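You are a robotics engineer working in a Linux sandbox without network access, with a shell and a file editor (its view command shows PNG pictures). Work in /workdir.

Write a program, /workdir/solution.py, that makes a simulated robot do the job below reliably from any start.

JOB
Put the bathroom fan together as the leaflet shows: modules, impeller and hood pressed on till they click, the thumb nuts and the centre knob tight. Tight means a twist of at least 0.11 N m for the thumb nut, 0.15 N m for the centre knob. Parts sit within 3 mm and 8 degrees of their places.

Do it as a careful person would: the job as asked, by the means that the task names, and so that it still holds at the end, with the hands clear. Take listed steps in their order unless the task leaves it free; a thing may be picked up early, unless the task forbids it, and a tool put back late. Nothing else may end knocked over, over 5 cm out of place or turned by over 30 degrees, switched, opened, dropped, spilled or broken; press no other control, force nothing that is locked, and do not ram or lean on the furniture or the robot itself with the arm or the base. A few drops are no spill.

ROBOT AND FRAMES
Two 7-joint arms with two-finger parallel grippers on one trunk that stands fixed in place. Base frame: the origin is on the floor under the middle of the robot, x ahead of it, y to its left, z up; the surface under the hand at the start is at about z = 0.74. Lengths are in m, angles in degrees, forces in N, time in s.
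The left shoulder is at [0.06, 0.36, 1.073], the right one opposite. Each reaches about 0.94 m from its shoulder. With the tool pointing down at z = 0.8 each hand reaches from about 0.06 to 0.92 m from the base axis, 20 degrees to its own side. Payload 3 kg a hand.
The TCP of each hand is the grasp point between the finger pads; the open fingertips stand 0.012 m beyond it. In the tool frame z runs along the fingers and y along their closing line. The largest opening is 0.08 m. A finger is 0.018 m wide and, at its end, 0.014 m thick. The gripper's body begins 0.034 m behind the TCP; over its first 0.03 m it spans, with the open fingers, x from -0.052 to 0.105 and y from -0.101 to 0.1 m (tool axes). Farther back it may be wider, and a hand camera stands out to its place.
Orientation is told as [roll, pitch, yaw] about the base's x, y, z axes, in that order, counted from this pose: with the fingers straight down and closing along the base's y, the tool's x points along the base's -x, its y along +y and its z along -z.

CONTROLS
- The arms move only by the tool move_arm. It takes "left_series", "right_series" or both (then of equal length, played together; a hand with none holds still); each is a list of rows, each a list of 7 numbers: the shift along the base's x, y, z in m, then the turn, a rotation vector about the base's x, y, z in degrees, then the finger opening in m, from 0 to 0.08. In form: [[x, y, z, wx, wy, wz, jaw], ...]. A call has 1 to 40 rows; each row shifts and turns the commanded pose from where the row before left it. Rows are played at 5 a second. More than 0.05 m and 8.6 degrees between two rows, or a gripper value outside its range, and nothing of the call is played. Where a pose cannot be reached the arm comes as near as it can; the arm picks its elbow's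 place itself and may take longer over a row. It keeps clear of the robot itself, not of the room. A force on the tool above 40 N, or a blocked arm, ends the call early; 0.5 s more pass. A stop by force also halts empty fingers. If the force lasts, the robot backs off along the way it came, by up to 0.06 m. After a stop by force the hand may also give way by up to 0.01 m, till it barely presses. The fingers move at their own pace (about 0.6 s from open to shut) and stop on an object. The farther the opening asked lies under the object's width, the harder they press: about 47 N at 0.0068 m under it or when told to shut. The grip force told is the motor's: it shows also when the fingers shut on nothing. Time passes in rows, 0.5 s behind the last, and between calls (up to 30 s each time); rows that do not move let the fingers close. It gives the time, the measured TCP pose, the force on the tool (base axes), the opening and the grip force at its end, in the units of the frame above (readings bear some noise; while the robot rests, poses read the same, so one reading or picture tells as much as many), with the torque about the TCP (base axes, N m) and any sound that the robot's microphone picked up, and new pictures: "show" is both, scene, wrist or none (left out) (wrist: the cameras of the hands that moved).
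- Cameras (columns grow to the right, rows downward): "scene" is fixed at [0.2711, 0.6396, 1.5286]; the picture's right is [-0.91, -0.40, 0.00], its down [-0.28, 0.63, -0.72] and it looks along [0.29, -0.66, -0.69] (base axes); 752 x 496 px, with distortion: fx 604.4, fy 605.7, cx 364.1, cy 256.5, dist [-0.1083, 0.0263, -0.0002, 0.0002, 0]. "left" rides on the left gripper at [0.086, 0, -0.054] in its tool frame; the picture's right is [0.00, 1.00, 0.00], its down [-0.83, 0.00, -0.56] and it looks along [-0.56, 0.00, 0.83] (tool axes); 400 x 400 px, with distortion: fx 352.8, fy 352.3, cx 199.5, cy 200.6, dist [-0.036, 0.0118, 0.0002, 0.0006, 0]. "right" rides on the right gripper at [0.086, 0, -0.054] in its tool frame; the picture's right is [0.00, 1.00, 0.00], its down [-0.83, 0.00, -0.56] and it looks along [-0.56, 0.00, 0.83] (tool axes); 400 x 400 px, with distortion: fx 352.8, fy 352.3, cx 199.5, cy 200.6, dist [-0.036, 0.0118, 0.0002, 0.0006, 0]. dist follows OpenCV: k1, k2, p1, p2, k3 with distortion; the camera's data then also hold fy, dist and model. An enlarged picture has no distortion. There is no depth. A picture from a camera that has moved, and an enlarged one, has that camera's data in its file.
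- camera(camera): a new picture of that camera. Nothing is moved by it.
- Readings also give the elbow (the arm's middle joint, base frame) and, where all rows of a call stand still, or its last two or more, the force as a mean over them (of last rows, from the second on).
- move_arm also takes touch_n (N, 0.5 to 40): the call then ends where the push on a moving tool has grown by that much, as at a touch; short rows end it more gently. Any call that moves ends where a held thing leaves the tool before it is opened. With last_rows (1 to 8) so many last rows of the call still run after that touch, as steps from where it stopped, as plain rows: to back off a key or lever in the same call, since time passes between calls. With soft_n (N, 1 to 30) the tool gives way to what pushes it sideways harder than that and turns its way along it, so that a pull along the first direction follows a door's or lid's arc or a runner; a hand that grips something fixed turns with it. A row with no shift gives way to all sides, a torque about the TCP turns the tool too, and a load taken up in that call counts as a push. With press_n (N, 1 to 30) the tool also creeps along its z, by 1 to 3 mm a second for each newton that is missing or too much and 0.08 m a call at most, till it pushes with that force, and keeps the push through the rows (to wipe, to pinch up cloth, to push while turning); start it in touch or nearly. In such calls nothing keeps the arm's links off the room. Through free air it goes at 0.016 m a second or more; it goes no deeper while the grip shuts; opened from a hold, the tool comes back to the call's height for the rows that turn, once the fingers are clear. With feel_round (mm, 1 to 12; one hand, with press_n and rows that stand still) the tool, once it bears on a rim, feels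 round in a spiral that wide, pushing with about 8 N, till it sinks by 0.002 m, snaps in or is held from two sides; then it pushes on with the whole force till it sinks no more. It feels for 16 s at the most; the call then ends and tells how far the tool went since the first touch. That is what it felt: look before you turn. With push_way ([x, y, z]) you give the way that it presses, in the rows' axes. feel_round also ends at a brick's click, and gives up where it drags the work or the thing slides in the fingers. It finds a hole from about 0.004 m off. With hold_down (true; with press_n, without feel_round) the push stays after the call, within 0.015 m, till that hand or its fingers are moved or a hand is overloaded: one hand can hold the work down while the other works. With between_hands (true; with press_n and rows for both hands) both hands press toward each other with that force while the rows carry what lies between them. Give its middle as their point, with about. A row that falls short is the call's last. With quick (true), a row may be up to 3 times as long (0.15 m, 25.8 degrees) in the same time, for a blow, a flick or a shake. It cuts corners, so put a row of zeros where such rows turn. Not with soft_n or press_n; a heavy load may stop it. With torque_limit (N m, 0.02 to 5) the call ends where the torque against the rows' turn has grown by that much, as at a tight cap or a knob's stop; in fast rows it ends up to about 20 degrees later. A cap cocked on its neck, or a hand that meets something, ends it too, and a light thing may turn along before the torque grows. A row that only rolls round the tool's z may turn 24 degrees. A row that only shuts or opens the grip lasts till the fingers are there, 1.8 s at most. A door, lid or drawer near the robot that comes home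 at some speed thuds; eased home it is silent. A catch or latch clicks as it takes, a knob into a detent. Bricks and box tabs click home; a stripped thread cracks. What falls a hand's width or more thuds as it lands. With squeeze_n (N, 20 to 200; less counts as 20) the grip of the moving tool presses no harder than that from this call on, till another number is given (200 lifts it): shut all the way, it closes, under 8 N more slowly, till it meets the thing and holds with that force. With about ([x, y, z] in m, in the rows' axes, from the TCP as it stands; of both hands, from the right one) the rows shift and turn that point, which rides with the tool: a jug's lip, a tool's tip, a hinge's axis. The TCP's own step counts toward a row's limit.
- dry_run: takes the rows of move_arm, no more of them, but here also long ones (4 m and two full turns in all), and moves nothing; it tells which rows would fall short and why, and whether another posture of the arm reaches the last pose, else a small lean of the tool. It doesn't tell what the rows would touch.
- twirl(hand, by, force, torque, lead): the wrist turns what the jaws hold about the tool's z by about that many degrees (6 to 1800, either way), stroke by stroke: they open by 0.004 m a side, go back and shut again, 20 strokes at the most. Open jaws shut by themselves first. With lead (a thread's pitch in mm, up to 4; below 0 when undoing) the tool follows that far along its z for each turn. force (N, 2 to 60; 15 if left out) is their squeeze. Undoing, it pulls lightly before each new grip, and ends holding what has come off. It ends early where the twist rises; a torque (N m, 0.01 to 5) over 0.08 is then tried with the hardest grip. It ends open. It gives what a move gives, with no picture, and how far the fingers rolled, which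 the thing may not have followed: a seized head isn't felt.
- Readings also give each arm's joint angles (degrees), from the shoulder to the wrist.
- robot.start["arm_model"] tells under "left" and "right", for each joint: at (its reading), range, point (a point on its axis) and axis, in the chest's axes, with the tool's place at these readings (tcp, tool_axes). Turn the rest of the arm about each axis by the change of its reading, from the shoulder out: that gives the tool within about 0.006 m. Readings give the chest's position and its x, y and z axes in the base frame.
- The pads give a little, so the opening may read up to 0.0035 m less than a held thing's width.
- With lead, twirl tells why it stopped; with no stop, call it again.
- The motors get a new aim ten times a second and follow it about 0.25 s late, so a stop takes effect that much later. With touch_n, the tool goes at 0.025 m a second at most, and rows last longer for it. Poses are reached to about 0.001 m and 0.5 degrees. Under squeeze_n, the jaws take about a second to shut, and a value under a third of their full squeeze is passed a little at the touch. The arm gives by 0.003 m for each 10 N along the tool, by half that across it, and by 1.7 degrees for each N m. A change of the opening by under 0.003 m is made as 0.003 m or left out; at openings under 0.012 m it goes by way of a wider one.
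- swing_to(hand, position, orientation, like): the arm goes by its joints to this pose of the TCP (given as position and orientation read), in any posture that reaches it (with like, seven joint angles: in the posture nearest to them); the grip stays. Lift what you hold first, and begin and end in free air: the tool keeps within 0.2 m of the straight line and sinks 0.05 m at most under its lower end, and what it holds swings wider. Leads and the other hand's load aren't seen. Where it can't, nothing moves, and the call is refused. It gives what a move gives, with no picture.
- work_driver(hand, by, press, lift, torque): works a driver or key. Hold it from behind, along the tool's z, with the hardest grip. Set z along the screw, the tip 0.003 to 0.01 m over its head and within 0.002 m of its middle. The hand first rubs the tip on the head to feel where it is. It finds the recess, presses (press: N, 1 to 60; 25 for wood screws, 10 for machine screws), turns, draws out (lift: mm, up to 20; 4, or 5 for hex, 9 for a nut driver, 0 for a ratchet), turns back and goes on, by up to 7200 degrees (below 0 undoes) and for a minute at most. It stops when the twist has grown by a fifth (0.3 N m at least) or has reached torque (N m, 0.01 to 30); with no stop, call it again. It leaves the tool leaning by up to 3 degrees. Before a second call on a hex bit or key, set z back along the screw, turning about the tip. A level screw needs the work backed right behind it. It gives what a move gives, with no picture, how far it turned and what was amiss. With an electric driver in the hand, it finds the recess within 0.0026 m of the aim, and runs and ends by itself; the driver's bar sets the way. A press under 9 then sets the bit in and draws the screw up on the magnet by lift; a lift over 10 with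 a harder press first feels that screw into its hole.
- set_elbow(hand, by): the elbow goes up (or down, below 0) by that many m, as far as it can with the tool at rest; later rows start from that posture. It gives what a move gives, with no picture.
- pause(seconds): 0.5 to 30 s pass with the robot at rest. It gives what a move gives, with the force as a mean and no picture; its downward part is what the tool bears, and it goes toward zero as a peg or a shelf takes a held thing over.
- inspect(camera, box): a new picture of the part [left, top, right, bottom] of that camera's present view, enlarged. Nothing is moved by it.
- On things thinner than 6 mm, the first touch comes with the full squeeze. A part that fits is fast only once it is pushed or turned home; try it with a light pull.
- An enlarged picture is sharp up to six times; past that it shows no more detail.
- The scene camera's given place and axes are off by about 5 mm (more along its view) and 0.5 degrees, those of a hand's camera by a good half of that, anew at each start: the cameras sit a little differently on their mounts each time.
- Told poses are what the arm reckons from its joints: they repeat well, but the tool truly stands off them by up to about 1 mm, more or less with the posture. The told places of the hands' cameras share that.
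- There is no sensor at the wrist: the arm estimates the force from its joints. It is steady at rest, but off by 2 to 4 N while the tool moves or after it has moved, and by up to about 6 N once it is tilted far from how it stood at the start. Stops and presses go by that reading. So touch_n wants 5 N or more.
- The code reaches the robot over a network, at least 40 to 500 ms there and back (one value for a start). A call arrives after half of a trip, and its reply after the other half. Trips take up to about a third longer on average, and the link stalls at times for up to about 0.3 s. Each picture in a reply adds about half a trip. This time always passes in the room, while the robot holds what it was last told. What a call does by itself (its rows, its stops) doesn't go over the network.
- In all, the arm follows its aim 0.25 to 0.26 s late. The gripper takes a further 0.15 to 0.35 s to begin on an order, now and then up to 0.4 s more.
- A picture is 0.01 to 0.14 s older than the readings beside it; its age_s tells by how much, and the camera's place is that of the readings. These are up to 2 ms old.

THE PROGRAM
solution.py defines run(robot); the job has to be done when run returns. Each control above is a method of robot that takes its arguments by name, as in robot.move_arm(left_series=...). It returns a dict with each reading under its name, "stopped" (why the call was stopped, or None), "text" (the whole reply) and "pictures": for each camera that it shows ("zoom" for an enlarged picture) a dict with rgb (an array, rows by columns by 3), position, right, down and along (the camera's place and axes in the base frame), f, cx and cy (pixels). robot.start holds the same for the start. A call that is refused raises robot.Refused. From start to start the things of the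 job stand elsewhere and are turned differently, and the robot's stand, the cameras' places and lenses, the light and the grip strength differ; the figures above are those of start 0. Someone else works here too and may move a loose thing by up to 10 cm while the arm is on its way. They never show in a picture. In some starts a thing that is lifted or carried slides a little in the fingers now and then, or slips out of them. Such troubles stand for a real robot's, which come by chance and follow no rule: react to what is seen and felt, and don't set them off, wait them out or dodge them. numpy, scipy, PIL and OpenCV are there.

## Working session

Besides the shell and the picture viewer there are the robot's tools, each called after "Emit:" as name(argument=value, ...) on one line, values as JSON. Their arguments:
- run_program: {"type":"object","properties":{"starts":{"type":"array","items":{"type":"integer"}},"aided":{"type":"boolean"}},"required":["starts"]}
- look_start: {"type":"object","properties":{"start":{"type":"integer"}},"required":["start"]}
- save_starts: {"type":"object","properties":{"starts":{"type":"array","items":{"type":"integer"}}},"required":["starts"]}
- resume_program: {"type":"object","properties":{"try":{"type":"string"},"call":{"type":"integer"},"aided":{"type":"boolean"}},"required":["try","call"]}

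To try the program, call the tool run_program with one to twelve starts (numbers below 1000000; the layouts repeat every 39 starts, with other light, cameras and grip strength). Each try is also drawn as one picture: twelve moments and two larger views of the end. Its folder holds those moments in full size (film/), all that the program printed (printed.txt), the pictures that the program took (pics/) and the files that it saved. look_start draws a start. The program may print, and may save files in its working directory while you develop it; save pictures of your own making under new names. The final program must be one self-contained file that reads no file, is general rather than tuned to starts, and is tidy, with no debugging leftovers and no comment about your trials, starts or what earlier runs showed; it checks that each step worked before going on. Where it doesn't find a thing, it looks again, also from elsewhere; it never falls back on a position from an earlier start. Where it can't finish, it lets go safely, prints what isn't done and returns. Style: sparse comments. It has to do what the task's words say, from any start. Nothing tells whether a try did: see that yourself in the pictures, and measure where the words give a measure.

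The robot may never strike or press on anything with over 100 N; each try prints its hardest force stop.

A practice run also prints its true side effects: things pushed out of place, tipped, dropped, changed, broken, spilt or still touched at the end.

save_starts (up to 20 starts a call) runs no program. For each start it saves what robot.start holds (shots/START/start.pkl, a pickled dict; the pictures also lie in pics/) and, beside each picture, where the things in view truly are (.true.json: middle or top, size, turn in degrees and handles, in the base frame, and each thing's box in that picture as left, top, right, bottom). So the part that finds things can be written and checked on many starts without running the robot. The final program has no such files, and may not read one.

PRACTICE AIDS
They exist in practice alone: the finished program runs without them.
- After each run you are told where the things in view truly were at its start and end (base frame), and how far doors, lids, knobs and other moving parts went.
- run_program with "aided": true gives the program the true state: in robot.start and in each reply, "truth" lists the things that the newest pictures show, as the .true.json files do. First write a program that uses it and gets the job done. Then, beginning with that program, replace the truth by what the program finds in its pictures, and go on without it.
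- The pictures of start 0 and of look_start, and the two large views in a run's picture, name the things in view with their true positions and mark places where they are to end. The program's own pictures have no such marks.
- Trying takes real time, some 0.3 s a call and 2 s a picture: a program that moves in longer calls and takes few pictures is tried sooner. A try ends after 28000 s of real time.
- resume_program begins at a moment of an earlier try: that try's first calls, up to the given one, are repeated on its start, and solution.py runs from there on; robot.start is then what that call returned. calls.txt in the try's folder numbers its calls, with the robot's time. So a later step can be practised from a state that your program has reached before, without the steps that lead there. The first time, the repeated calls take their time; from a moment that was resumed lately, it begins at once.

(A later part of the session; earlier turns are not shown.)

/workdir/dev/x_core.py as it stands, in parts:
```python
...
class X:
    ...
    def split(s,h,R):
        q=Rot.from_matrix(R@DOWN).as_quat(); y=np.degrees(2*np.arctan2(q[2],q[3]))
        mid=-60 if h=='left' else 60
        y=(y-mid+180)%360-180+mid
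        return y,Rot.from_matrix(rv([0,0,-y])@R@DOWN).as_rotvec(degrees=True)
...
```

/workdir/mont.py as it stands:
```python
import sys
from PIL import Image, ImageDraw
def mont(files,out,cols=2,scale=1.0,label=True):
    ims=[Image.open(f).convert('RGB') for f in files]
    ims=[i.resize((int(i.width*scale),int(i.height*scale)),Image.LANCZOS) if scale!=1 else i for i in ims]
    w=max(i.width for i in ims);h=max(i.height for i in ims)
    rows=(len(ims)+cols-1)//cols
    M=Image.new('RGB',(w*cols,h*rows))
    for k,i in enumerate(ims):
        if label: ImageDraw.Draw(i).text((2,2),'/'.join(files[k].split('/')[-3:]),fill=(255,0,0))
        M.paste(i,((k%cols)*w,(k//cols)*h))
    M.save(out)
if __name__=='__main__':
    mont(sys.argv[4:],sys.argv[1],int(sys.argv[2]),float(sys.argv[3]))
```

View /workdir/tmp/m.png

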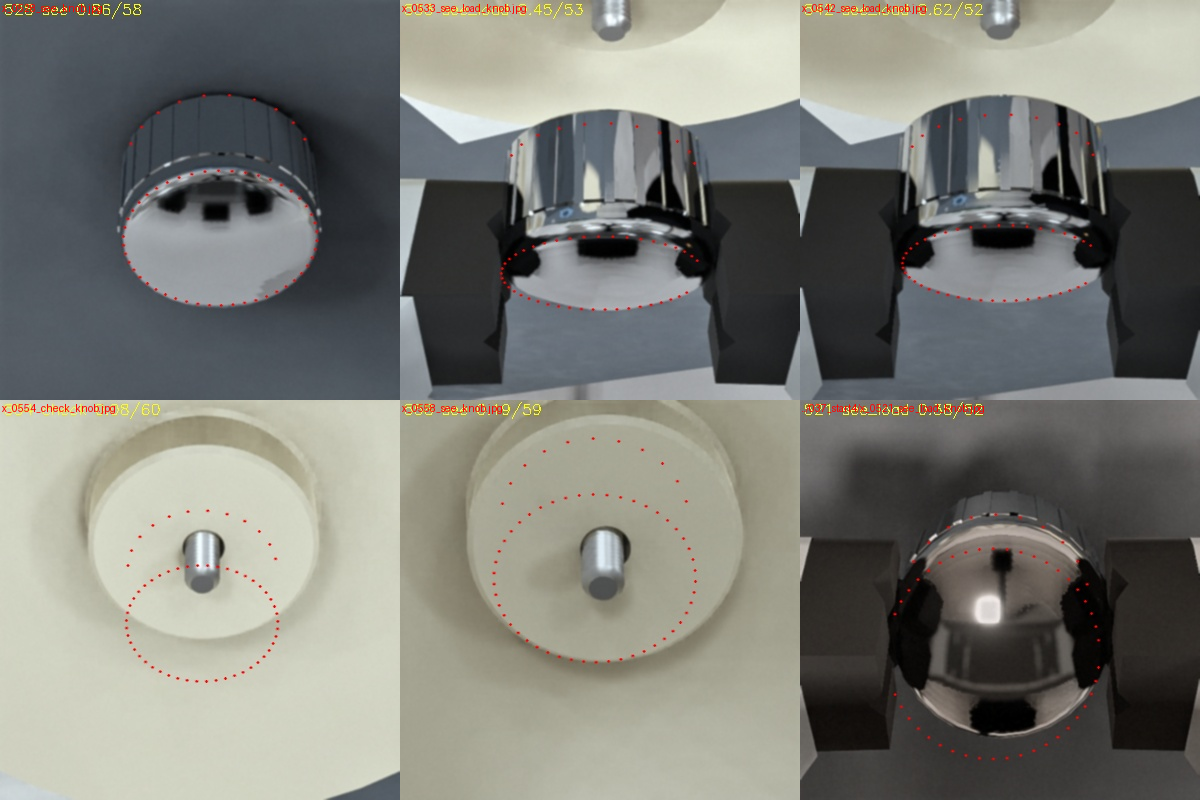

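```bash
cd /workdir/runs; f(){ awk -v k="$2" '/install ====/{f=($0~k)} f' 037_start$1/log.txt | grep -E "install|take_hold|ERR|feel|press|check|!!|see back|insert" | sed 's/  */ /g; s/see_load True ERR//' | cut -c1-150 | head -$3; }; f 7 motor 32; f 7 impeller 30; f 11 impeller 30
```

```text
 241.8 #155 install ======== motor
 245.5 #157 see back plate 1.00/335 [694.8 -1.1 -0. ] y70 l0 err[-0.2 -0.1 0.5] tilt0
 245.5 #157 take_hold motor l[829.9 168.2 29.9] y-20 t15 cost 23
 252.8 #162 take_hold False
 252.8 #162 take_hold motor l[907. 116.8 31. ] y-190 t40 cost 259
 264.4 #166 take_hold True hold [-19.5 -0. 24.3] gap 40.8 J[ 9 82 12 45 -36 16 -152]
 266.3 #168  motor prior[ 0.2 -0.8 -0.4] raw[ 0.4 -0.6 0.1] used[ 0.5 -0.7 -0.4] hold [-19.6 0.1 24.1] gap 40.8
 269.0 #169 feel False off[ 0.4 -0.4] z 30.7 part -0.4 F[ 2.1 -1. 0.4] gap 40.8
 278.1 #175 see back plate 1.00/335 [695. -1. -0.] y70 l0 err[0. 0. 0.5] tilt0
 278.1 #175 take_hold motor l[880.4 158.9 30.4] y-10 t20 cost 47
 287.1 #179 take_hold True hold [10.2 -0.1 28.7] gap 40.8 J[ 21 76 -14 48 17 38 -1]
 287.1 #179 insert l[695. -0.8 39.7] y-76 t20
 290.4 #181  motor prior[ 0.9 0.6 -0.1] raw[2.2 0.7 1.1] used[ 1.9 0.6 -0.1] hold [ 9.2 -0.1 29.1] gap 40.8
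 294.9 #183 feel True off[ 0.9 -0.4] z 55.4 part 24.9 F[ 1.4 0.3 -5.5] gap 40.8
 296.6 #185  motor prior[ 2. 0.7 -0.3] raw[4.8 0.8 0.2] used[ 2.4 0.7 -0.3] hold [ 8.8 -0.1 29.2] gap 40.8
 301.0 #187 feel True off[-0.6 -0.2] z 55.5 part 25.0 F[ 1.5 0.5 -4.3] gap 40.8
 302.7 #189  motor prior[2.5 0.3 0.5] raw[ 6. -0.1 1.2] used[2.7 0.2 0.5] hold [ 8.6 -0.1 29.3] gap 40.8
 307.1 #191 feel True off[-0.2 -0. ] z 55.3 part 24.8 F[ 1.1 -0.3 -5.3] gap 40.8
 308.8 #193  motor prior[ 2.8 0.4 -0.3] raw[5.3 0.8 0.4] used[ 3.5 0.4 -0.3] hold [ 8. -0.1 29.5] gap 40.8
 313.2 #195 feel True off[0.7 0.3] z 55.2 part 24.7 F[ 1.3 -1.6 -2.2] gap 40.8
 314.9 #197  motor prior[ 3.4 -0.3 -0. ] raw[5.3 0. 0.8] used[-0.4 -0.1 1.4] hold [10.2 -0. 27.2] gap 40.8
 318.9 #199 feel True off[ 0.3 -0.7] z 56.9 part 27.9 F[ 1.1 -1.2 -3.7] gap 40.8
 320.6 #201  motor prior[-0.9 0.1 0.3] raw[1.4 0.3 0.4] used[-0.7 0. 0.3] hold [10. -0. 27.3] gap 40.8
 325.1 #203 feel True off[ 0.3 -0.1] z 54.1 part 25.1 F[-1.2 1.1 -2.2] gap 40.8
 325.1 #203 !! insert the motor does not go on
 325.1 #203 !! install the motor does not go on
 330.6 #206  motor prior[-0.6 0.4 1.2] raw[ 0.6 -0. 1.2] used[-0.3 0.3 1.2] hold [ 9.8 -0.1 27.4] gap 40.8
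 333.3 #207 feel True off[ 0.3 -0.3] z 31.0 part 2.0 F[ 1.3 -0.4 -2.4] gap 40.8
 337.3 #211 install ======== motor
 340.5 #213 see back plate 1.00/335 [695.1 -1. -0. ] y70 l0 err[0.1 0. 0.5] tilt0
 340.5 #213 take_hold motor l[809. 138. 29.4] y-20 t10 cost 18
 350.4 #217 take_hold True hold [ 5.1 0.1 28.9] gap 41.0 J[20 62 -5 70 8 39 -8]
1331.8 #536 install ======== impeller
1335.1 #538 see back plate 0.92/189 [684.3 -6.3 -0. ] y65 l0 err[-0.7 -0.3 0.5] tilt0
1335.1 #538 take_hold impeller l[898.3 338.7 30.4] y-10 t15 cost 31
1344.9 #542 take_hold True hold [ 7.9 0.1 29.6] gap 32.2 J[ 6 77 -11 43 17 46 -15]
1344.9 #542 insert l[684.2 -6.4 78.6] y-65 t15
1349.4 #544  impeller prior[-1.2 1.2 -1. ] raw[ 3.3 0.8 -0.9] used[-0.6 1.1 -1. ] hold [ 7.3 -0. 29.7] gap 32.2
1353.7 #546 feel True off[-0. 0.5] z 95.9 part 65.3 F[-0.2 -0.3 -3.6] gap 32.2
1355.4 #548  impeller prior[-0.6 0.8 -0.2] raw[ 3.7 0.7 -0.3] used[-4.8 0.7 2.5] hold [10.8 -0.1 26. ] gap 32.2
1359.7 #550 feel True off[ 0.3 -0.5] z 96.2 part 68.2 F[ 0.6 -0.8 -1.7] gap 32.2
1361.4 #552  impeller prior[-5. 1.3 2. ] raw[-0.7 1.2 1.3] used[-4.7 1.2 2. ] hold [10.6 -0.1 26.1] gap 32.2
1365.5 #554 feel True off[ 0.6 -0.3] z 96.2 part 68.2 F[-0.2 0.1 -3.3] gap 32.2
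1367.2 #556  impeller prior[-4.3 0.7 2.3] raw[-0.6 0.7 1. ] used[-8.9 0.5 3.5] hold [14.8 -0.4 23.6] gap 32.2
1371.8 #558 feel True off[-0.4 0. ] z 96.3 part 69.5 F[ 0. 0.9 -3. ] gap 32.2
1373.5 #560  impeller prior[-8.8 0.3 2.9] raw[-4. 0.3 1.6] used[-4. 0.3 1.6] hold [10.5 -0.3 26.3] gap 32.2
1377.5 #562 feel True off[0.2 0. ] z 96.3 part 68.1 F[ 1. -1.5 -1.9] gap 32.2
1379.2 #564  impeller prior[-3.6 0.8 1.7] raw[0.4 0.8 0.7] used[-3.5 0.8 1.7] hold [10.4 -0.3 26.3] gap 32.2
1383.2 #566 feel True off[0.1 0.2] z 96.2 part 68.0 F[-0.1 0.4 -1.5] gap 32.2
1383.2 #566 !! insert the impeller does not go on
1383.2 #566 !! install the impeller does not go on
1387.8 #569  impeller prior[-3.9 0.4 1.7] raw[ 0.5 -0. 0.6] used[ 0.5 -0. 0.6] hold [ 6.2 -0.7 28.7] gap 32.2
1390.7 #570 feel True off[ 0.5 -0. ] z 30.3 part 1.0 F[-0.3 -0.7 -1.8] gap 32.2
1393.7 #574 install ======== impeller
1397.2 #576 see back plate 0.94/187 [684.2 -6.5 -0. ] y65 l0 err[-0.8 -0.5 0.5] tilt0
1397.2 #576 take_hold impeller l[659.8 229.6 28.5] y-60 t0 cost 0
1405.1 #580 take_hold True hold [-0.1 0. 28.6] gap 32.4 J[ 12 39 1 111 -1 30 -48]
1405.1 #580 insert l[684. -6.5 76.6] y-71 t0
1408.6 #582  impeller prior[ 0. 0.5 -0.5] raw[ 1.2 -0.5 -0.8] used[ 0.5 -0.1 -0.5] hold [-0.6 -0.5 28.6] gap 32.4
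1414.3 #584 feel True off[0.3 0.3] z 78.1 part 49.5 F[-1.1 0.2 -2. ] gap 32.4
1418.8 #589 press z 76.4 part 47.8 F[ 1. -0.3 22.7] gap 32.4 heard: snap
1422.1 #593 see back plate 0.89/64 [683.7 -6.4 -0. ] y65 l0 err[-1.3 -0.4 0.5] tilt0
1268.1 #444 install ======== impeller
1279.6 #447 see back plate 0.92/185 [ 609. -140.4 -0. ] y91 l0 err[-1. -0.4 0.5] tilt0
1279.6 #447 take_hold impeller l[853.2 204.8 30.4] y-10 t15 cost 28
1290.0 #451 take_hold True hold [ 7.7 -0.1 28.6] gap 32.5 J[15 66 -6 64 8 35 -2]
1290.0 #451 insert l[ 608. -140.4 77.6] y-84 t15
1294.7 #453  impeller prior[-1.2 1.3 -0.3] raw[ 3.7 1.1 -1.2] used[ 3.7 1.1 -1.2] hold [ 3. -0.3 30.9] gap 32.5
1299.4 #455 feel True off[ 0.5 -1. ] z 95.9 part 65.2 F[-0.3 0.7 1.5] gap 32.5
1301.2 #457  impeller prior[ 3.5 1.1 -1.8] raw[ 3.5 1.1 -1.6] used[ 3.6 1.1 -1.8] hold [ 2.9 -0.3 30.9] gap 32.5
1306.1 #459 feel True off[0.3 0.3] z 95.6 part 64.9 F[-2.5 1.4 0.3] gap 32.5
1307.9 #461  impeller prior[ 4. 1.3 -1.7] raw[ 4.1 1.1 -1.6] used[ 4. 1.2 -1.7] hold [ 2.9 -0.4 30.9] gap 32.5
1312.5 #463 feel True off[ 0.1 -0.5] z 95.6 part 64.9 F[-0.4 1.5 0.4] gap 32.5
1314.3 #465  impeller prior[ 3.7 0.5 -1.2] raw[ 3.8 0.4 -1.1] used[ 3.7 0.5 -1.2] hold [ 2.8 -0.4 30.9] gap 32.5
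1318.9 #467 feel True off[0.1 0.1] z 95.5 part 64.8 F[0.2 1.1 0.1] gap 32.5
1320.7 #469  impeller prior[ 3.9 1. -1.5] raw[ 3.6 0.8 -1.3] used[ 3.9 1. -1.5] hold [ 2.8 -0.4 30.9] gap 32.5
1325.2 #471 feel True off[ 0.1 -0.3] z 95.6 part 64.9 F[ 0.6 2.1 -1. ] gap 32.5
1326.9 #473  impeller prior[ 3.7 1. -1.4] raw[ 3.7 0.7 -1.3] used[ 3.7 0.9 -1.4] hold [ 2.7 -0.5 30.9] gap 32.5
1331.3 #475 feel True off[0.1 0. ] z 95.6 part 64.9 F[-2.2 2.6 1.2] gap 32.5
1331.3 #475 !! insert the impeller does not go on
1331.3 #475 !! install the impeller does not go on
1335.9 #478  impeller prior[ 4.7 0.8 -1.8] raw[ 9.2 0.6 -2.3] used[ 4.8 0.8 -1.8] hold [ 2.7 -0.5 30.9] gap 32.5
1338.9 #479 feel False off[0.4 0.6] z 29.7 part -0.9 F[-3.8 1.4 2. ] gap 32.5
1342.3 #483 install ======== impeller
1352.0 #486 see back plate 0.89/184 [ 608.8 -140.8 -0. ] y91 l0 err[-1.2 -0.8 0.5] tilt0
1352.0 #486 take_hold impeller r[648.9 74.8 28.5] y80 t0 cost 5
1362.0 #490 take_hold True hold [ 0.3 0. 28.4] gap 32.3 J[ 27 57 12 78 -14 47 -36]
1362.0 #490 insert r[ 607.9 -140.6 76.4] y66 t0
1365.4 #492  impeller prior[ 0.3 -0.5 -0.5] raw[ 1.6 0.5 -0.9] used[ 0.7 0.1 -0.5] hold [-0.2 0.6 28.4] gap 32.3
1371.3 #494 feel True off[0.6 0.7] z 77.6 part 49.2 F[-2.1 0.2 2.2] gap 32.3
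1375.2 #498 press z 76.1 part 47.7 F[ 0.4 1.2 20.9] gap 32.3 heard: snap
1378.4 #502 see back plate 0.79/82 [ 607.3 -141.6 -0. ] y91 l0 err[-0.7 -0.6 0.5] tilt0
```

```bash
cd /workdir/runs/; python3 ../mont.py /workdir/tmp/m.png 3 1 037_start7/x_0181_see_load* 037_start7/x_0185_see_load* 037_start7/x_0544_see_load* 037_start11/x_0453_see_load* 037_start11/x_0457_see_load* 037_start11/x_0492_see_load*; grep -E "#(181|185|544|548) .*see_load" 037_start7/log.txt | cut -c1-140;  grep -E "#(453|457|492) .*see_load" 037_start11/log.txt | cut -c1-140
```

```text
 290.4 #181    see_load motor 0.52/60 [695.4  -2.2  48.3] y-49 l1 err[ 1.2 -1.9  1.1] tilt0
 290.4 #181    see_load True ERR motor prior[ 0.9  0.6 -0.1] raw[2.2 0.7 1.1] used[ 1.9  0.6 -0.1] hold [ 9.2 -0.1 29.1] gap 40.8
 296.6 #185    see_load motor 0.45/74 [695.4  -4.   47.4] y-48 l1 err[ 2.  -4.4  0.2] tilt0
 296.6 #185    see_load True ERR motor prior[ 2.   0.7 -0.3] raw[4.8 0.8 0.2] used[ 2.4  0.7 -0.3] hold [ 8.8 -0.1 29.2] gap 40.8
1349.4 #544    see_load impeller 0.46/67 [685.5 -10.1  87.5] y-55 l1 err[ 1.4 -2.9 -0.9] tilt1
1349.4 #544    see_load True ERR impeller prior[-1.2  1.2 -1. ] raw[ 3.3  0.8 -0.9] used[-0.6  1.1 -1. ] hold [ 7.3 -0.  29.7] gap 32.2
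1355.4 #548    see_load impeller 0.46/67 [685.5 -10.5  87. ] y-55 l0 err[ 1.5 -3.4 -0.3] tilt1
1355.4 #548    see_load True ERR impeller prior[-0.6  0.8 -0.2] raw[ 3.7  0.7 -0.3] used[-4.8  0.7  2.5] hold [10.8 -0.1 26. ] gap 32.2
1294.7 #453    see_load impeller 0.63/67 [ 608.5 -146.2   86.1] y-75 l1 err[ 0.5 -3.9 -1.2] tilt0
1294.7 #453    see_load True ERR impeller prior[-1.2  1.3 -0.3] raw[ 3.7  1.1 -1.2] used[ 3.7  1.1 -1.2] hold [ 3.  -0.3 30.9] gap 32.5
1301.2 #457    see_load impeller 0.63/67 [ 607.4 -139.7   86.8] y-74 l0 err[ 0.4 -3.7 -1.6] tilt1
1301.2 #457    see_load True ERR impeller prior[ 3.5  1.1 -1.8] raw[ 3.5  1.1 -1.6] used[ 3.6  1.1 -1.8] hold [ 2.9 -0.3 30.9] gap 32.5
1365.4 #492    see_load impeller 0.97/70 [ 607.  -138.9   86.5] y-74 l1 err[-1.1  0.9 -0.9] tilt0
1365.4 #492    see_load True ERR impeller prior[ 0.3 -0.5 -0.5] raw[ 1.6  0.5 -0.9] used[ 0.7  0.1 -0.5] hold [-0.2  0.6 28.4] gap 32.3
```

View /workdir/tmp/m.png

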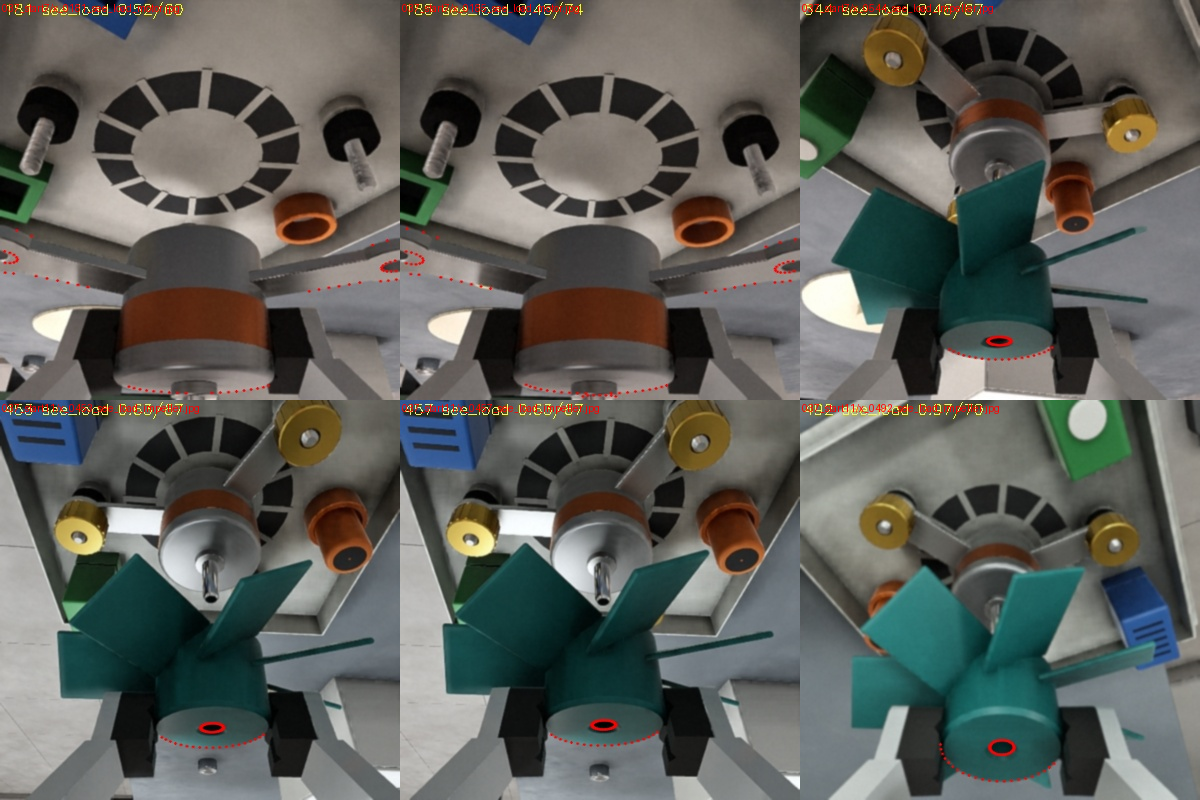

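```bash
cd /workdir; cat > tmp/slides.py <<'E'
import re,glob,sys,numpy as np,collections
rows=collections.defaultdict(list)
for f in sorted(glob.glob('runs/03[4-7]_start*/log.txt')):
    first=False;tilt=0
    for l in open(f):
        m=re.search(r'take_hold .* y-?\d+ t(\d+)',l)
        if m: first=True; tilt=int(m[1])
        m=re.search(r'ERR (\w+) prior\[(.*?)\] raw\[(.*?)\] used\[(.*?)\] hold \[(.*?)\]',l)
        if m and first:
            first=False
            p,r,u,h=[np.array(x.split(),float) for x in m.groups()[1:]]
            rows[m[1]].append((f.split('/')[1],l.split()[1],tilt,p,r,u,h))
np.set_printoptions(suppress=True,precision=1)
for k,v in rows.items():
    P,R,U=[np.array([x[i] for x in v]) for i in (3,4,5)]
    print(k,len(v),'prior',np.median(P,0),P.std(0),'raw',np.median(R,0),R.std(0),'used',np.median(U,0),U.std(0))
    for x in v:
        if np.abs(x[3]-np.median(P,0)).max()>1.9 or np.abs(x[5]-np.median(P,0))[:2].max()>1.9: print('    ',*x)
E
python3 tmp/slides.py; ls runs | cut -c1-3 | uniq -c | tail -8
```

```text
bush 40 prior [ 0.2  0.  -0.2] [0.8 0.7 0.4] raw [-0.5  0.1  0.8] [0.9 0.4 0.7] used [ 0.6  0.  -0.2] [0.6 0.5 0.5]
     037_start10 #158 0 [-2.  -0.9  0.4] [-0.6 -0.8  1.9] [-0.6 -0.8  1.9] [-2.   0.2 11.8]
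     037_start7 #123 5 [ 1.9  1.7 -0.3] [0.1 0.6 1.1] [ 2.2  1.  -0.3] [ 1.1 -0.7 14.4]
motor 15 prior [ 0.7  0.1 -0.2] [0.6 0.5 0.2] raw [ 0.3 -0.1  0.6] [2.8 0.5 0.9] used [ 0.9  0.  -0.2] [0.7 0.5 0.4]
nut 38 prior [0.2 0.2 0. ] [0.8 0.8 0.4] raw [-0.2  0.1  0.4] [0.7 0.4 0.3] used [0.1 0.2 0.1] [0.7 0.5 0.4]
     037_start13 #164 5 [2.2 0.6 0.7] [0.4 0.2 0.4] [0.8 0.4 0.7] [ 2.1 -0.2 14.2]
     037_start2 #313 40 [2.2 0.2 0.5] [ 2.1 -0.1  0. ] [2.1 0.1 0.5] [-11.5  -0.   12.9]
module 52 prior [-0.1  0.1  0.1] [0.9 0.7 0.7] raw [-0.6  0.1  1.6] [1.3 0.6 0.9] used [0.  0.1 0.1] [5.8 0.6 0.7]
     037_start11 #378 0 [-0.6  1.4  2.5] [2.4 1.4 0.5] [ 0.1  0.8 -0.3] [-0.7 -0.6 35.6]
     037_start13 #360 33 [2.  0.1 0.6] [ 0.7 -0.3  2.2] [1.7 0.  0.6] [-21.8  -0.1  23.8]
     037_start2 #397 33 [2.5 0.6 0.6] [1.8 0.2 2.2] [2.3 0.5 0.6] [-21.4  -0.1  24.2]
     037_start4 #361 52 [-0.4 -0.4 -1.3] [-1.1 -0.9  0. ] [41.8  0.6 -1.3] [-20.5   0.9  55.2]
     037_start7 #492 33 [ 0.4 -1.3  1.5] [ 2.3 -0.7  2.3] [ 2.3 -0.7  2.3] [-21.7   0.6  22.2]
     037_start8 #363 0 [1.9 0.2 0.9] [5.1 0.2 0.8] [1.5 0.2 0.9] [ 0.4  0.1 32.2]
capacitor 11 prior [-0.1  0.2 -0.1] [0.4 0.7 0.4] raw [-1.1  0.2  0.4] [0.5 0.4 0.3] used [ 0.   0.1 -0.1] [0.6 0.6 0.4]
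impeller 13 prior [-0.4  0.4 -0.5] [0.6 0.7 0.3] raw [ 1.6  0.  -0.8] [1.  0.6 0.4] used [ 0.4  0.1 -0.5] [1.1 0.6 0.4]
     037_start11 #453 15 [-1.2  1.3 -0.3] [ 3.7  1.1 -1.2] [ 3.7  1.1 -1.2] [ 3.  -0.3 30.9]
hood 11 prior [ 0.4 -0.1 -0.2] [0.6 0.9 0.5] raw [0.  0.  0.1] [0.5 0.6 0.4] used [ 0.1  0.1 -0.2] [0.6 0.7 0.5]
mat 11 prior [ 0.2 -0.4 -0.5] [0.9 0.7 0.2] raw [0.  0.  0.1] [0.5 0.6 0.4] used [ 0.7  0.  -0.5] [0.7 0.6 0.2]
     037_start10 #579 20 [ 2.2  0.7 -0.6] [ 1.1  0.7 -0.2] [ 2.2  0.7 -0.6] [ 7.4  0.1 19.1]
     037_start3 #486 15 [ 2.  -0.6 -0.5] [1.1 0.  0.6] [ 2.1 -0.2 -0.5] [-4.9  0.4 19.3]
disc 11 prior [ 0.4 -0.5 -0.1] [0.6 0.9 0.8] raw [-0.3  0.1  0.2] [0.6 0.7 0.3] used [ 0.4 -0.2 -0.1] [0.6 0.7 0.4]
     037_start11 #548 0 [ 0.1 -0.9  2.4] [ 0.4 -0.4  0.1] [ 0.4 -0.4  0.1] [ 0.1  0.4 20. ]
     037_start2 #568 0 [0.8 1.6 0.1] [0.3 1.3 0.5] [0.7 1.4 0.1] [ 0.  -0.2 18.2]
knob 12 prior [ 0.  -0.4 -1.2] [0.5 0.7 0.7] raw [-0.1  0.1 -0.9] [1.6 0.7 0.5] used [ 0.1 -0.2 -1.2] [1.3 0.6 1.4]
     037_start13 #533 15 [-0.1 -1.5 -1.4] [ 4.  -0.8 -1.7] [ 4.  -0.8 -1.7] [ 0.8  0.6 19.2]
     037_start3 #521 0 [ 0.8 -0.3  1.2] [-0.6  0.1 -0.2] [-0.6  0.1 -0.2] [ 1.   0.5 16.9]
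     037_start4 #521 33 [-0.1 -1.5 -1.3] [ 3.1 -1.7 -2.3] [ 2.4 -0.8 -6.2] [-15.4   0.6  18.9]
      6 030
      1 031
     12 032
      1 033
      1 034
      1 035
      1 036
     12 037
```

```bash
cd /workdir; sed -i 's#runs/03\[4-7\]_start\*#runs/0[23][0-9]_start*#' tmp/slides.py; python3 tmp/slides.py | grep -v "037_" | cut -c1-150; grep -l ERR runs/*/log.txt | wc -l;  f(){ awk -v k="$2" '/install ====/{f=($0~k)} f' runs/037_start$1/log.txt | grep -E "install|take_hold|ERR|feel|press|check|!!|insert|  >" | sed 's/  */ /g; s/see_load True ERR//' | cut -c1-170 | head -$3; }; f 0 bush 45; echo; f 10 bush 50 | tail -34
```

```text
bush 55 prior [ 0.2  0.  -0.2] [0.8 0.7 0.4] raw [-0.3  0.1  0.6] [1.  0.5 0.7] used [ 0.5  0.  -0.2] [0.7 0.6 0.5]
motor 18 prior [ 0.7  0.1 -0.2] [0.6 0.5 0.2] raw [ 0.4 -0.2  0.6] [2.5 0.4 0.8] used [ 0.9  0.  -0.2] [0.7 0.5 0.4]
nut 48 prior [ 0.2  0.2 -0.1] [0.8 0.8 0.4] raw [-0.1  0.1  0.4] [0.7 0.5 0.4] used [0.2 0.2 0.1] [0.8 0.6 0.4]
module 57 prior [-0.1  0.1  0.1] [0.9 0.7 0.7] raw [-0.5  0.   1.6] [1.2 0.6 0.9] used [0.  0.1 0.1] [5.5 0.6 0.7]
capacitor 12 prior [-0.1  0.2 -0.1] [0.4 0.7 0.4] raw [-0.9  0.2  0.5] [0.5 0.4 0.3] used [ 0.   0.1 -0.1] [0.6 0.6 0.4]
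impeller 14 prior [-0.2  0.4 -0.4] [0.6 0.7 0.3] raw [ 1.4 -0.1 -0.8] [1.  0.6 0.4] used [ 0.3  0.1 -0.5] [1.  0.6 0.4]
hood 12 prior [ 0.6 -0.2 -0.2] [0.7 0.8 0.5] raw [0.1 0.  0.1] [0.5 0.6 0.4] used [ 0.2 -0.1 -0.2] [0.6 0.6 0.5]
mat 12 prior [ 0.2 -0.2 -0.6] [0.9 0.7 0.2] raw [0.  0.2 0.1] [0.5 0.6 0.4] used [ 0.6  0.  -0.6] [0.8 0.6 0.2]
disc 12 prior [ 0.2 -0.5 -0.2] [0.6 0.9 0.8] raw [-0.3  0.1  0.2] [0.6 0.6 0.4] used [ 0.3 -0.2 -0.2] [0.6 0.7 0.4]
knob 13 prior [ 0.  -0.3 -1.3] [0.5 0.7 0.7] raw [-0.1  0.1 -0.9] [1.5 0.6 0.5] used [ 0.1 -0.1 -1.3] [1.3 0.5 1.4]
20
 112.6 #83 install ======== rubber bush
 134.2 #92 take_hold rubber bush r[ 482.1 -209.3 13.5] y70 t0 cost 12
 144.7 #96 take_hold True hold [ 0.1 -0. 13.2] gap 13.2 J[ 6 26 9 144 -21 12 -35]
 144.7 #96 insert r[ 666. -100.9 23.2] y-15 t0
 149.8 #99  bush prior[ 1.4 -1.7 -0.8] raw[ 0.7 -0.9 -0.8] used[ 1. -1.2 -0.8] hold [ 0.5 0.5 13.2] gap 13.2
 155.0 #101 feel True off[0.3 0.3] z 49.9 part 36.7 F[ 1.4 -0.3 1.2] gap 12.9
 156.8 #104  bush prior[ 1.3 0. -0.3] raw[0. 0.4 0.2] used[ 1. 0.2 -0.3] hold [ 0.9 0.7 13.2] gap 12.9
 162.3 #106 feel True off[0.1 0. ] z 49.0 part 35.8 F[ 2. -0.8 0.6] gap 12.9
 164.2 #109  bush prior[ 1.1 0.2 -0.9] raw[ 0.1 0.3 -0.3] used[ 0.9 0.3 -0.9] hold [ 1.1 0.8 13.2] gap 12.9
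 169.6 #111 feel True off[-0. -0.2] z 49.7 part 36.5 F[ 1.5 -0.5 -0.4] gap 12.9
 171.4 #114  bush prior[ 1.1 0.3 -0.3] raw[-0. 0.5 0.7] used[ 1.2 0.4 -0.3] hold [ 1. 0.9 13.2] gap 12.9
 176.6 #116 feel True off[0.5 0.1] z 49.3 part 36.1 F[-0.9 0.8 -0.1] gap 12.9
 178.5 #119  bush prior[ 0.6 0. -0.8] raw[-0.4 0.3 -0.2] used[ 0.5 0.2 -0.8] hold [ 1.1 1. 13.2] gap 12.9
 183.9 #121 feel True off[0.1 0.6] z 49.5 part 36.3 F[ 1.1 -0.3 -0.5] gap 12.9
 185.8 #124  bush prior[ 1. -0.1 -0.7] raw[-0.5 -0. 0.1] used[ 0.8 -0.1 -0.7] hold [ 1.4 1. 13.2] gap 12.9
 191.1 #126 feel True off[ 0.2 -0.2] z 49.5 part 36.3 F[ 2.2 0.2 -0.4] gap 12.9
 191.1 #126 !! insert the rubber bush does not go on
 191.1 #126 !! install the rubber bush does not go on
 197.4 #129  bush prior[-0.9 0.9 -0.2] raw[-0.9 0.5 1. ] used[ 0. 0.6 -0.2] hold [ 0.4 0.7 13.2] gap 12.9
 200.8 #130 feel True off[-0.3 0.7] z 12.5 part -0.7 F[ 1.8 -2.7 1.9] gap 12.9
 204.4 #134 install ======== rubber bush
 204.4 #134 take_hold rubber bush r[450.1 -80. 13.5] y70 t0 cost 13
 213.9 #138 take_hold True hold [ 0.3 0. 13.2] gap 12.9 J[ 20 29 12 137 -23 15 -18]
 213.9 #138 insert r[666.6 -99.1 23.2] y61 t0
 216.3 #139 > ['stopped in row 8 (right hand): the held thing left the tool; the commanded pose is now the measured one']
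 216.3 #139 !! insert the right hand was stopped: stopped in row 8 (right hand): the held thing left the tool; the commanded pose is now the measured one
 216.3 #139 !! install the right hand was stopped: stopped in row 8 (right hand): the held thing left the tool; the commanded pose is now the measured one
 222.4 #144 install ======== rubber bush
 222.4 #144 take_hold rubber bush r[509.4 57.4 13.5] y80 t0 cost 13
 234.5 #148 take_hold True hold [-0.1 -0. 13.1] gap 13.2 J[ 25 43 18 110 -24 31 -22]
 234.5 #148 insert r[666.4 -99.3 23.1] y-44 t0
 239.2 #149 > ['stopped in row 19 (right hand): the held thing left the tool; the commanded pose is now the measured one']
 239.2 #149 !! insert the right hand was stopped: stopped in row 19 (right hand): the held thing left the tool; the commanded pose is now the measured one
 239.2 #149 !! install the right hand was stopped: stopped in row 19 (right hand): the held thing left the tool; the commanded pose is now the measured one
 408.9 #303 !! seek cannot find the rubber bush
 408.9 #303 !! recover cannot find the rubber bush
 413.3 #305 install ======== rubber bush
 575.1 #450 !! install cannot find the rubber bush
 580.2 #452 install ======== rubber bush
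 741.0 #597 !! install cannot find the rubber bush

 184.1 #112  bush prior[ 0.6 0.3 -0.1] raw[-0.5 0.4 0.7] used[ 0.6 0.3 -0.1] hold [-0.1 -0.7 13.4] gap 12.2
 188.6 #114 feel True off[-0. 0.5] z 50.3 part 36.9 F[-0.8 -0.2 1. ] gap 12.2
 190.3 #117  bush prior[0.8 0.3 0.1] raw[-0.6 0.5 1.2] used[0.9 0.4 0.1] hold [-0.2 -0.6 13.4] gap 12.2
 195.1 #119 feel True off[ 0.2 -0.6] z 50.4 part 37.0 F[ 0. -1.4 0.3] gap 12.2
 195.1 #119 !! insert the rubber bush does not go on
 195.1 #119 !! install the rubber bush does not go on
 200.3 #122  bush prior[-0.6 -0.2 2.3] raw[-0.9 0.2 1.5] used[-1.4 0. 2.3] hold [ 0.7 -0.4 13.4] gap 12.2
 203.3 #123 feel True off[0.5 0.6] z 15.4 part 2.0 F[-0.1 -0.2 -0.9] gap 12.2
 206.6 #127 install ======== rubber bush
 206.6 #127 take_hold rubber bush l[597.3 215.3 13.5] y-130 t0 cost 14
 216.8 #131 take_hold True hold [-0.5 0. 13.1] gap 12.6 J[ -1 36 14 122 -20 24 -101]
 216.8 #131 insert l[641.4 -38.3 23.1] y-6 t0
 222.1 #134  bush prior[ 0.7 0.8 -0.5] raw[-0.2 -0.1 0.2] used[ 0.8 0.3 -0.5] hold [-0.5 -0.5 13.1] gap 12.5
 226.7 #136 feel True off[ 0.9 -0.7] z 49.5 part 36.4 F[ 1.5 -0.1 1.7] gap 12.5
 228.4 #139  bush prior[ 1.4 1.3 -0.1] raw[-0. 1.1 0.6] used[ 1.1 1.2 -0.1] hold [-0.2 -0.6 13.1] gap 12.5
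 235.5 #141 feel True off[-0.1 0.3] z 22.9 part 9.8 F[ 0.1 -0.4 1.8] gap 14.5
 239.1 #145 press z 22.8 part 9.7 F[-1.1 0.1 9.9] gap 14.5 
 242.4 #150 check rubber bush 0.96/55 [642.3 -39.2 9.6] y-6 l0 err[ 1.3 -1.2 -0.4] tilt0
 242.4 #150 install ======== rubber bush
 242.4 #150 take_hold rubber bush r[ 531.2 -101.4 13.5] y80 t0 cost 3
 259.7 #155 take_hold True hold [-0.7 0. 13.3] gap 12.6 J[ 8 35 17 126 -27 22 -33]
 259.7 #155 insert r[731.4 -72.8 23.3] y-96 t0
 265.8 #158  bush prior[-2. -0.9 0.4] raw[-0.6 -0.8 1.9] used[-0.6 -0.8 1.9] hold [-2. 0.2 11.8] gap 12.6
 270.4 #160 feel True off[0.6 0.1] z 50.0 part 38.2 F[-0.6 0.8 -0.8] gap 12.6
 272.2 #163  bush prior[ 0.1 -0.8 1.1] raw[-0.2 -0.6 1. ] used[-0.2 -0.7 1.1] hold [-1.8 0.3 11.8] gap 12.5
 277.0 #165 feel True off[0.5 0.3] z 49.2 part 37.4 F[ 1.2 -0.8 -3.3] gap 12.5
 278.7 #168  bush prior[-1. -0.2 1.5] raw[-1. -0.2 1.2] used[-1.3 -0.2 1.5] hold [-1.5 0.3 11.8] gap 12.5
 286.0 #170 feel True off[ 0.5 -0. ] z 23.2 part 11.4 F[-0.3 0.7 -0.6] gap 14.9
 288.7 #173 press z 23.3 part 11.5 F[-0.4 0.2 8.6] gap 14.9 
 292.5 #178 check rubber bush 0.98/60 [730.6 -73.6 10.3] y-96 l0 err[ 0.6 -0.6 0.3] tilt0
 292.5 #178 install ======== rubber bush
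 292.5 #178 take_hold rubber bush l[813.6 99.1 15.4] y-20 t15 cost 15
 308.7 #183 take_hold True hold [ 4.2 0. 15.2] gap 12.3 J[22 65 -4 68 7 33 -5]
 308.7 #183 insert l[716.9 20.5 25.8] y-51 t15
```

```bash
cd /workdir; cat > tmp/bushes.py <<'E'
import re,glob,sys,numpy as np,collections
for f in sorted(glob.glob('runs/03[4-7]_start*/log.txt')):
    out=[];cur=None
    for l in open(f):
        if 'install ====' in l: kind=l.split('========')[1].strip()
        if 'take_hold True' in l: gap=re.search(r'gap ([\d.]+)',l)[1]
        m=re.search(r' insert .* t(\d+)',l)
        if m and '!!' not in l and kind==sys.argv[1]: cur=[]; out.append((gap,m[1],cur))
        elif '!!' in l or 'install ====' in l or 'put_down' in l: cur=None
        m=re.search(r'feel (\w+) .* part (-?[\d.]+)',l)
        if m and cur is not None: cur.append(m[2])
    print(f.split('/')[1],' | '.join(f"g{g} t{t}: "+' '.join(c) for g,t,c in out))
E
python3 tmp/bushes.py "rubber bush"; for k in motor "thumb nut" impeller "centre knob" capacitor "timer module" hood; do echo $k; python3 tmp/bushes.py "$k" | grep 037 | cut -d' ' -f2- | sed 's/g[0-9.]* //g' | tr '\n' ';'; echo; done
```

```text
034_start8 
035_start8 
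036_start8 
037_start0 g13.2 t0: 36.7 35.8 36.5 36.1 36.3 36.3 | g12.9 t0:  | g13.2 t0: 
037_start10 g12.8 t0: 36.5 36.1 37.0 37.2 36.9 37.0 | g12.6 t0: 36.4 9.8 | g12.6 t0: 38.2 37.4 11.4 | g12.3 t15: 9.9
037_start11 g13.4 t0: 9.6 | g12.8 t15: 10.0 | g13.7 t0: 9.9
037_start12 g12.3 t0: 10.1 | g12.5 t0: 35.9 9.6 | g12.5 t0: 36.6 9.5
037_start13 g12.8 t5: 9.9 | g12.8 t0: 10.0 | g13.4 t0: 9.7
037_start14 g13.0 t0: 35.7 9.8 | g13.2 t5: 36.2 9.9 | g13.4 t0: 36.2 9.8
037_start2 g12.5 t5: 9.9 | g12.5 t0: 10.0 | g12.9 t0: 9.8
037_start3 g13.7 t0: 36.2 9.8 | g13.7 t0: 9.1 | g12.9 t5: 9.7
037_start4 g13.4 t0: 9.7 | g13.4 t0: 35.9 9.8 | g13.0 t0: 10.1
037_start7 g13.4 t0: 9.6 | g13.2 t5: 36.2 9.7 | g13.4 t0: 9.9
037_start8 g12.9 t0: 9.6 | g13.6 t0: 10.0 | g13.6 t0: 9.7
037_start9 g13.6 t0: 10.0 | g13.6 t0: 9.4 | g12.7 t0: 9.8
motor
;t0: 8.1;t26: 9.6;t0: 8.3;t0: 8.1;t0: 7.7;t5: 7.9;t0: 8.1;t10: 24.9 25.0 24.9 7.7;t20: 24.9 25.0 24.8 24.7 27.9 25.1 | t10: 24.0 24.5 24.9 7.8;t5: 7.8;t0: 8.0;
thumb nut
;t0: 27.8 | t15: 27.7 | t0: 27.9;t5: 27.4 | t10: 27.7 | t0: 27.9;t0: 27.2 | t0: 27.5 | t0: 27.7;t5: 27.7 | t0: 28.4 | t0: 27.6;t0: 27.8 | t5: 27.7 | t0: 27.8;t5: 27.4 | t0: 36.6 27.4 | t0: 27.4;t0: 27.0 | t0: 27.3 | t0: 27.6;t0: 27.6 | t0: 27.7 | t0: 27.9;t0: 27.8 | t0: 27.7 | t10: 27.8;t0: 27.6 | t0: 27.4 | t15: 27.6;t0: 27.7 | t10: 27.5 | t15: 27.6;
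impeller
;t10: 48.9;t15: 65.2 64.9 64.9 64.8 64.9 64.9 | t0: 49.2;t0: 65.6 49.1;t10: 48.9;t0: 49.2;t0: 65.6 65.6 65.4 65.7 65.6 48.8;t0: 49.2;t0: 49.1;t15: 65.3 68.2 68.2 69.5 68.1 68.0 | t0: 49.5;t0: 49.1;t0: 49.5;
centre knob
;t0: 122.0;t0: 121.8;t0: 122.0;t15: 125.7 123.8;t0: 122.2;t0: 122.0;t0: 127.4 123.4;t0: 122.0;t0: 122.0;t0: 122.1;t5: 122.1;
capacitor
;t5: 4.2;t0: 4.0;t0: 3.7;t0: 4.1;t0: 4.1;t0: 3.9;t0: 3.9;t15: 3.9;t10: 4.2;t0: 4.0;t0: 4.1;
timer module
;t0: 11.6;t0: 13.4 11.0;t0: 11.0;t0: 14.1 11.4;t15: 10.3;t0: 13.3 11.4;t0: 11.3;t0: 11.5;t0: 11.3;t0: 11.7;t0: 10.6;
hood
;t0: 5.3;t15: 5.3;t15: 5.3;t0: 4.9;t15: 5.3;t5: 5.5;t0: 5.2;t5: 5.1;t20: 5.2;t0: 5.1;t15: 5.5;
```

```bash
cd /workdir/runs/; python3 ../mont.py /workdir/tmp/m.png 4 0.9 037_start0/x_0099_see_load* 037_start0/x_0104_see_load* 037_start0/x_0124_see_load* 037_start0/x_0098_see_plate* $(ls 037_start10/x_0*_see_load_bush* | head -2) 037_start10/x_0134_see_load* $(ls 037_start8/x_0*_see_load_bush* | head -1); awk '/install ====/{f=1} f' 037_start10/log.txt | head -22 | cut -c1-170;  awk '/install ====/{f=1} f' 037_start0/log.txt | grep "see back" | head -7 | cut -c1-170
```

```text
  98.2 #64  install ======== rubber bush
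  98.2 #64   take_hold motor r[720.8  94.6  29.9] y40 t15 cost 103
 106.7 #66    see motor 0.56/166 [720.9  96.5   0. ] y26 l0 err[ 0.8 -0.5 -0.2] tilt0
 112.0 #68   take_hold True hold [ 8.  -0.  28.6] gap 40.8 J[ 23  66  17  66 -22  35   4]
 112.0 #68   put_down r[ 590.2 -249.8   29.7] y44 t15
 116.5 #70    see_load motor 0.78/104 [ 589.1 -249.8   17. ] y30 l1 err[-0.  -0.1  0.7] tilt0
 116.5 #70    see_load True ERR motor prior[ 0.1 -0.1 -0.1] raw[-0.1 -0.1  0.7] used[ 0.7 -0.  -0.1] hold [ 7.5 -0.  28.7] gap 40.8
 119.5 #71    feel True off[-0.2 -0.1] z 29.8 part 0.1 F[ 0.6 -0.4 -0.1] gap 40.8
 123.1 #75    see motor 0.61/166 [ 589.7 -250.4    0. ] y30 l0 err[ 0.7 -0.4 -0.2] tilt0
 123.1 #75   slide [-30.  60.   0.]
 127.7 #77     see back plate 1.00/216 [724.9 -87.6  -0. ] y99 l0 err[-0.1 -1.6  0.5] tilt0
 127.7 #77    locate True J[ 17  53  16  75 -15  54  27]
 138.1 #84     see back plate 0.89/212 [694.6 -28.7   0. ] y98 l0 err[ 0.6 -0.7  0.5] tilt0
 138.1 #84    locate True J[ 22  55  16  73 -16  54  33]
 138.1 #84   take_hold rubber bush l[535.9 235.5  13.5] y-40 t0 cost 16
 149.8 #87    see rubber bush 1.00/58 [536.4 236.   -0. ] y0 l0 err[ 0.4 -1.  -0. ] tilt0
 154.9 #89   take_hold True hold [-0.7 -0.  13.4] gap 12.8 J[ 17  29  -2 136   3  15 -28]
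 154.9 #89   insert l[639.5 -36.8  23.4] y8 t0
 158.7 #91     see back plate 0.99/242 [694.4 -28.9  -0. ] y99 l0 err[ 0.4 -0.9  0.5] tilt0
 158.7 #91    locate True J[ 44  47 -11  89  12  45  36]
 158.7 #92    see_load rubber bush 1.00/32 [639.6 -37.6  56.7] y8 l0 err[-0.4 -0.6  0.7] tilt0
 158.7 #92    see_load True ERR bush prior[0.5 0.9 0.7] raw[-0.8  0.4  0.7] used[-0.2  0.6  0.7] hold [ 0.1 -0.3 13.4] gap 12.8
 123.0 #85     see back plate 0.98/129 [ 642.9 -135.7   -0. ] y-74 l0 err[-0.1  0.3  0.5] tilt0
 134.2 #92     see back plate 0.98/126 [ 612.8 -115.6   -0. ] y-75 l0 err[-0.2  0.4  0.5] tilt0
 149.8 #98     see back plate 0.99/192 [ 612.7 -114.6   -0. ] y-74 l0 err[-0.3  1.4  0.5] tilt0
 156.8 #103     see back plate 0.99/191 [ 612.9 -114.5   -0. ] y-74 l0 err[-1.1  0.5  0.5] tilt0
 164.2 #108     see back plate 1.00/195 [ 612.8 -114.4   -0. ] y-74 l0 err[-1.2  0.6  0.5] tilt0
 171.4 #113     see back plate 0.99/183 [ 613.5 -114.3   -0. ] y-74 l0 err[-0.5  0.7  0.5] tilt0
 178.5 #118     see back plate 0.98/190 [ 613.5 -114.    -0. ] y-74 l0 err[-0.5  1.   0.5] tilt0
```

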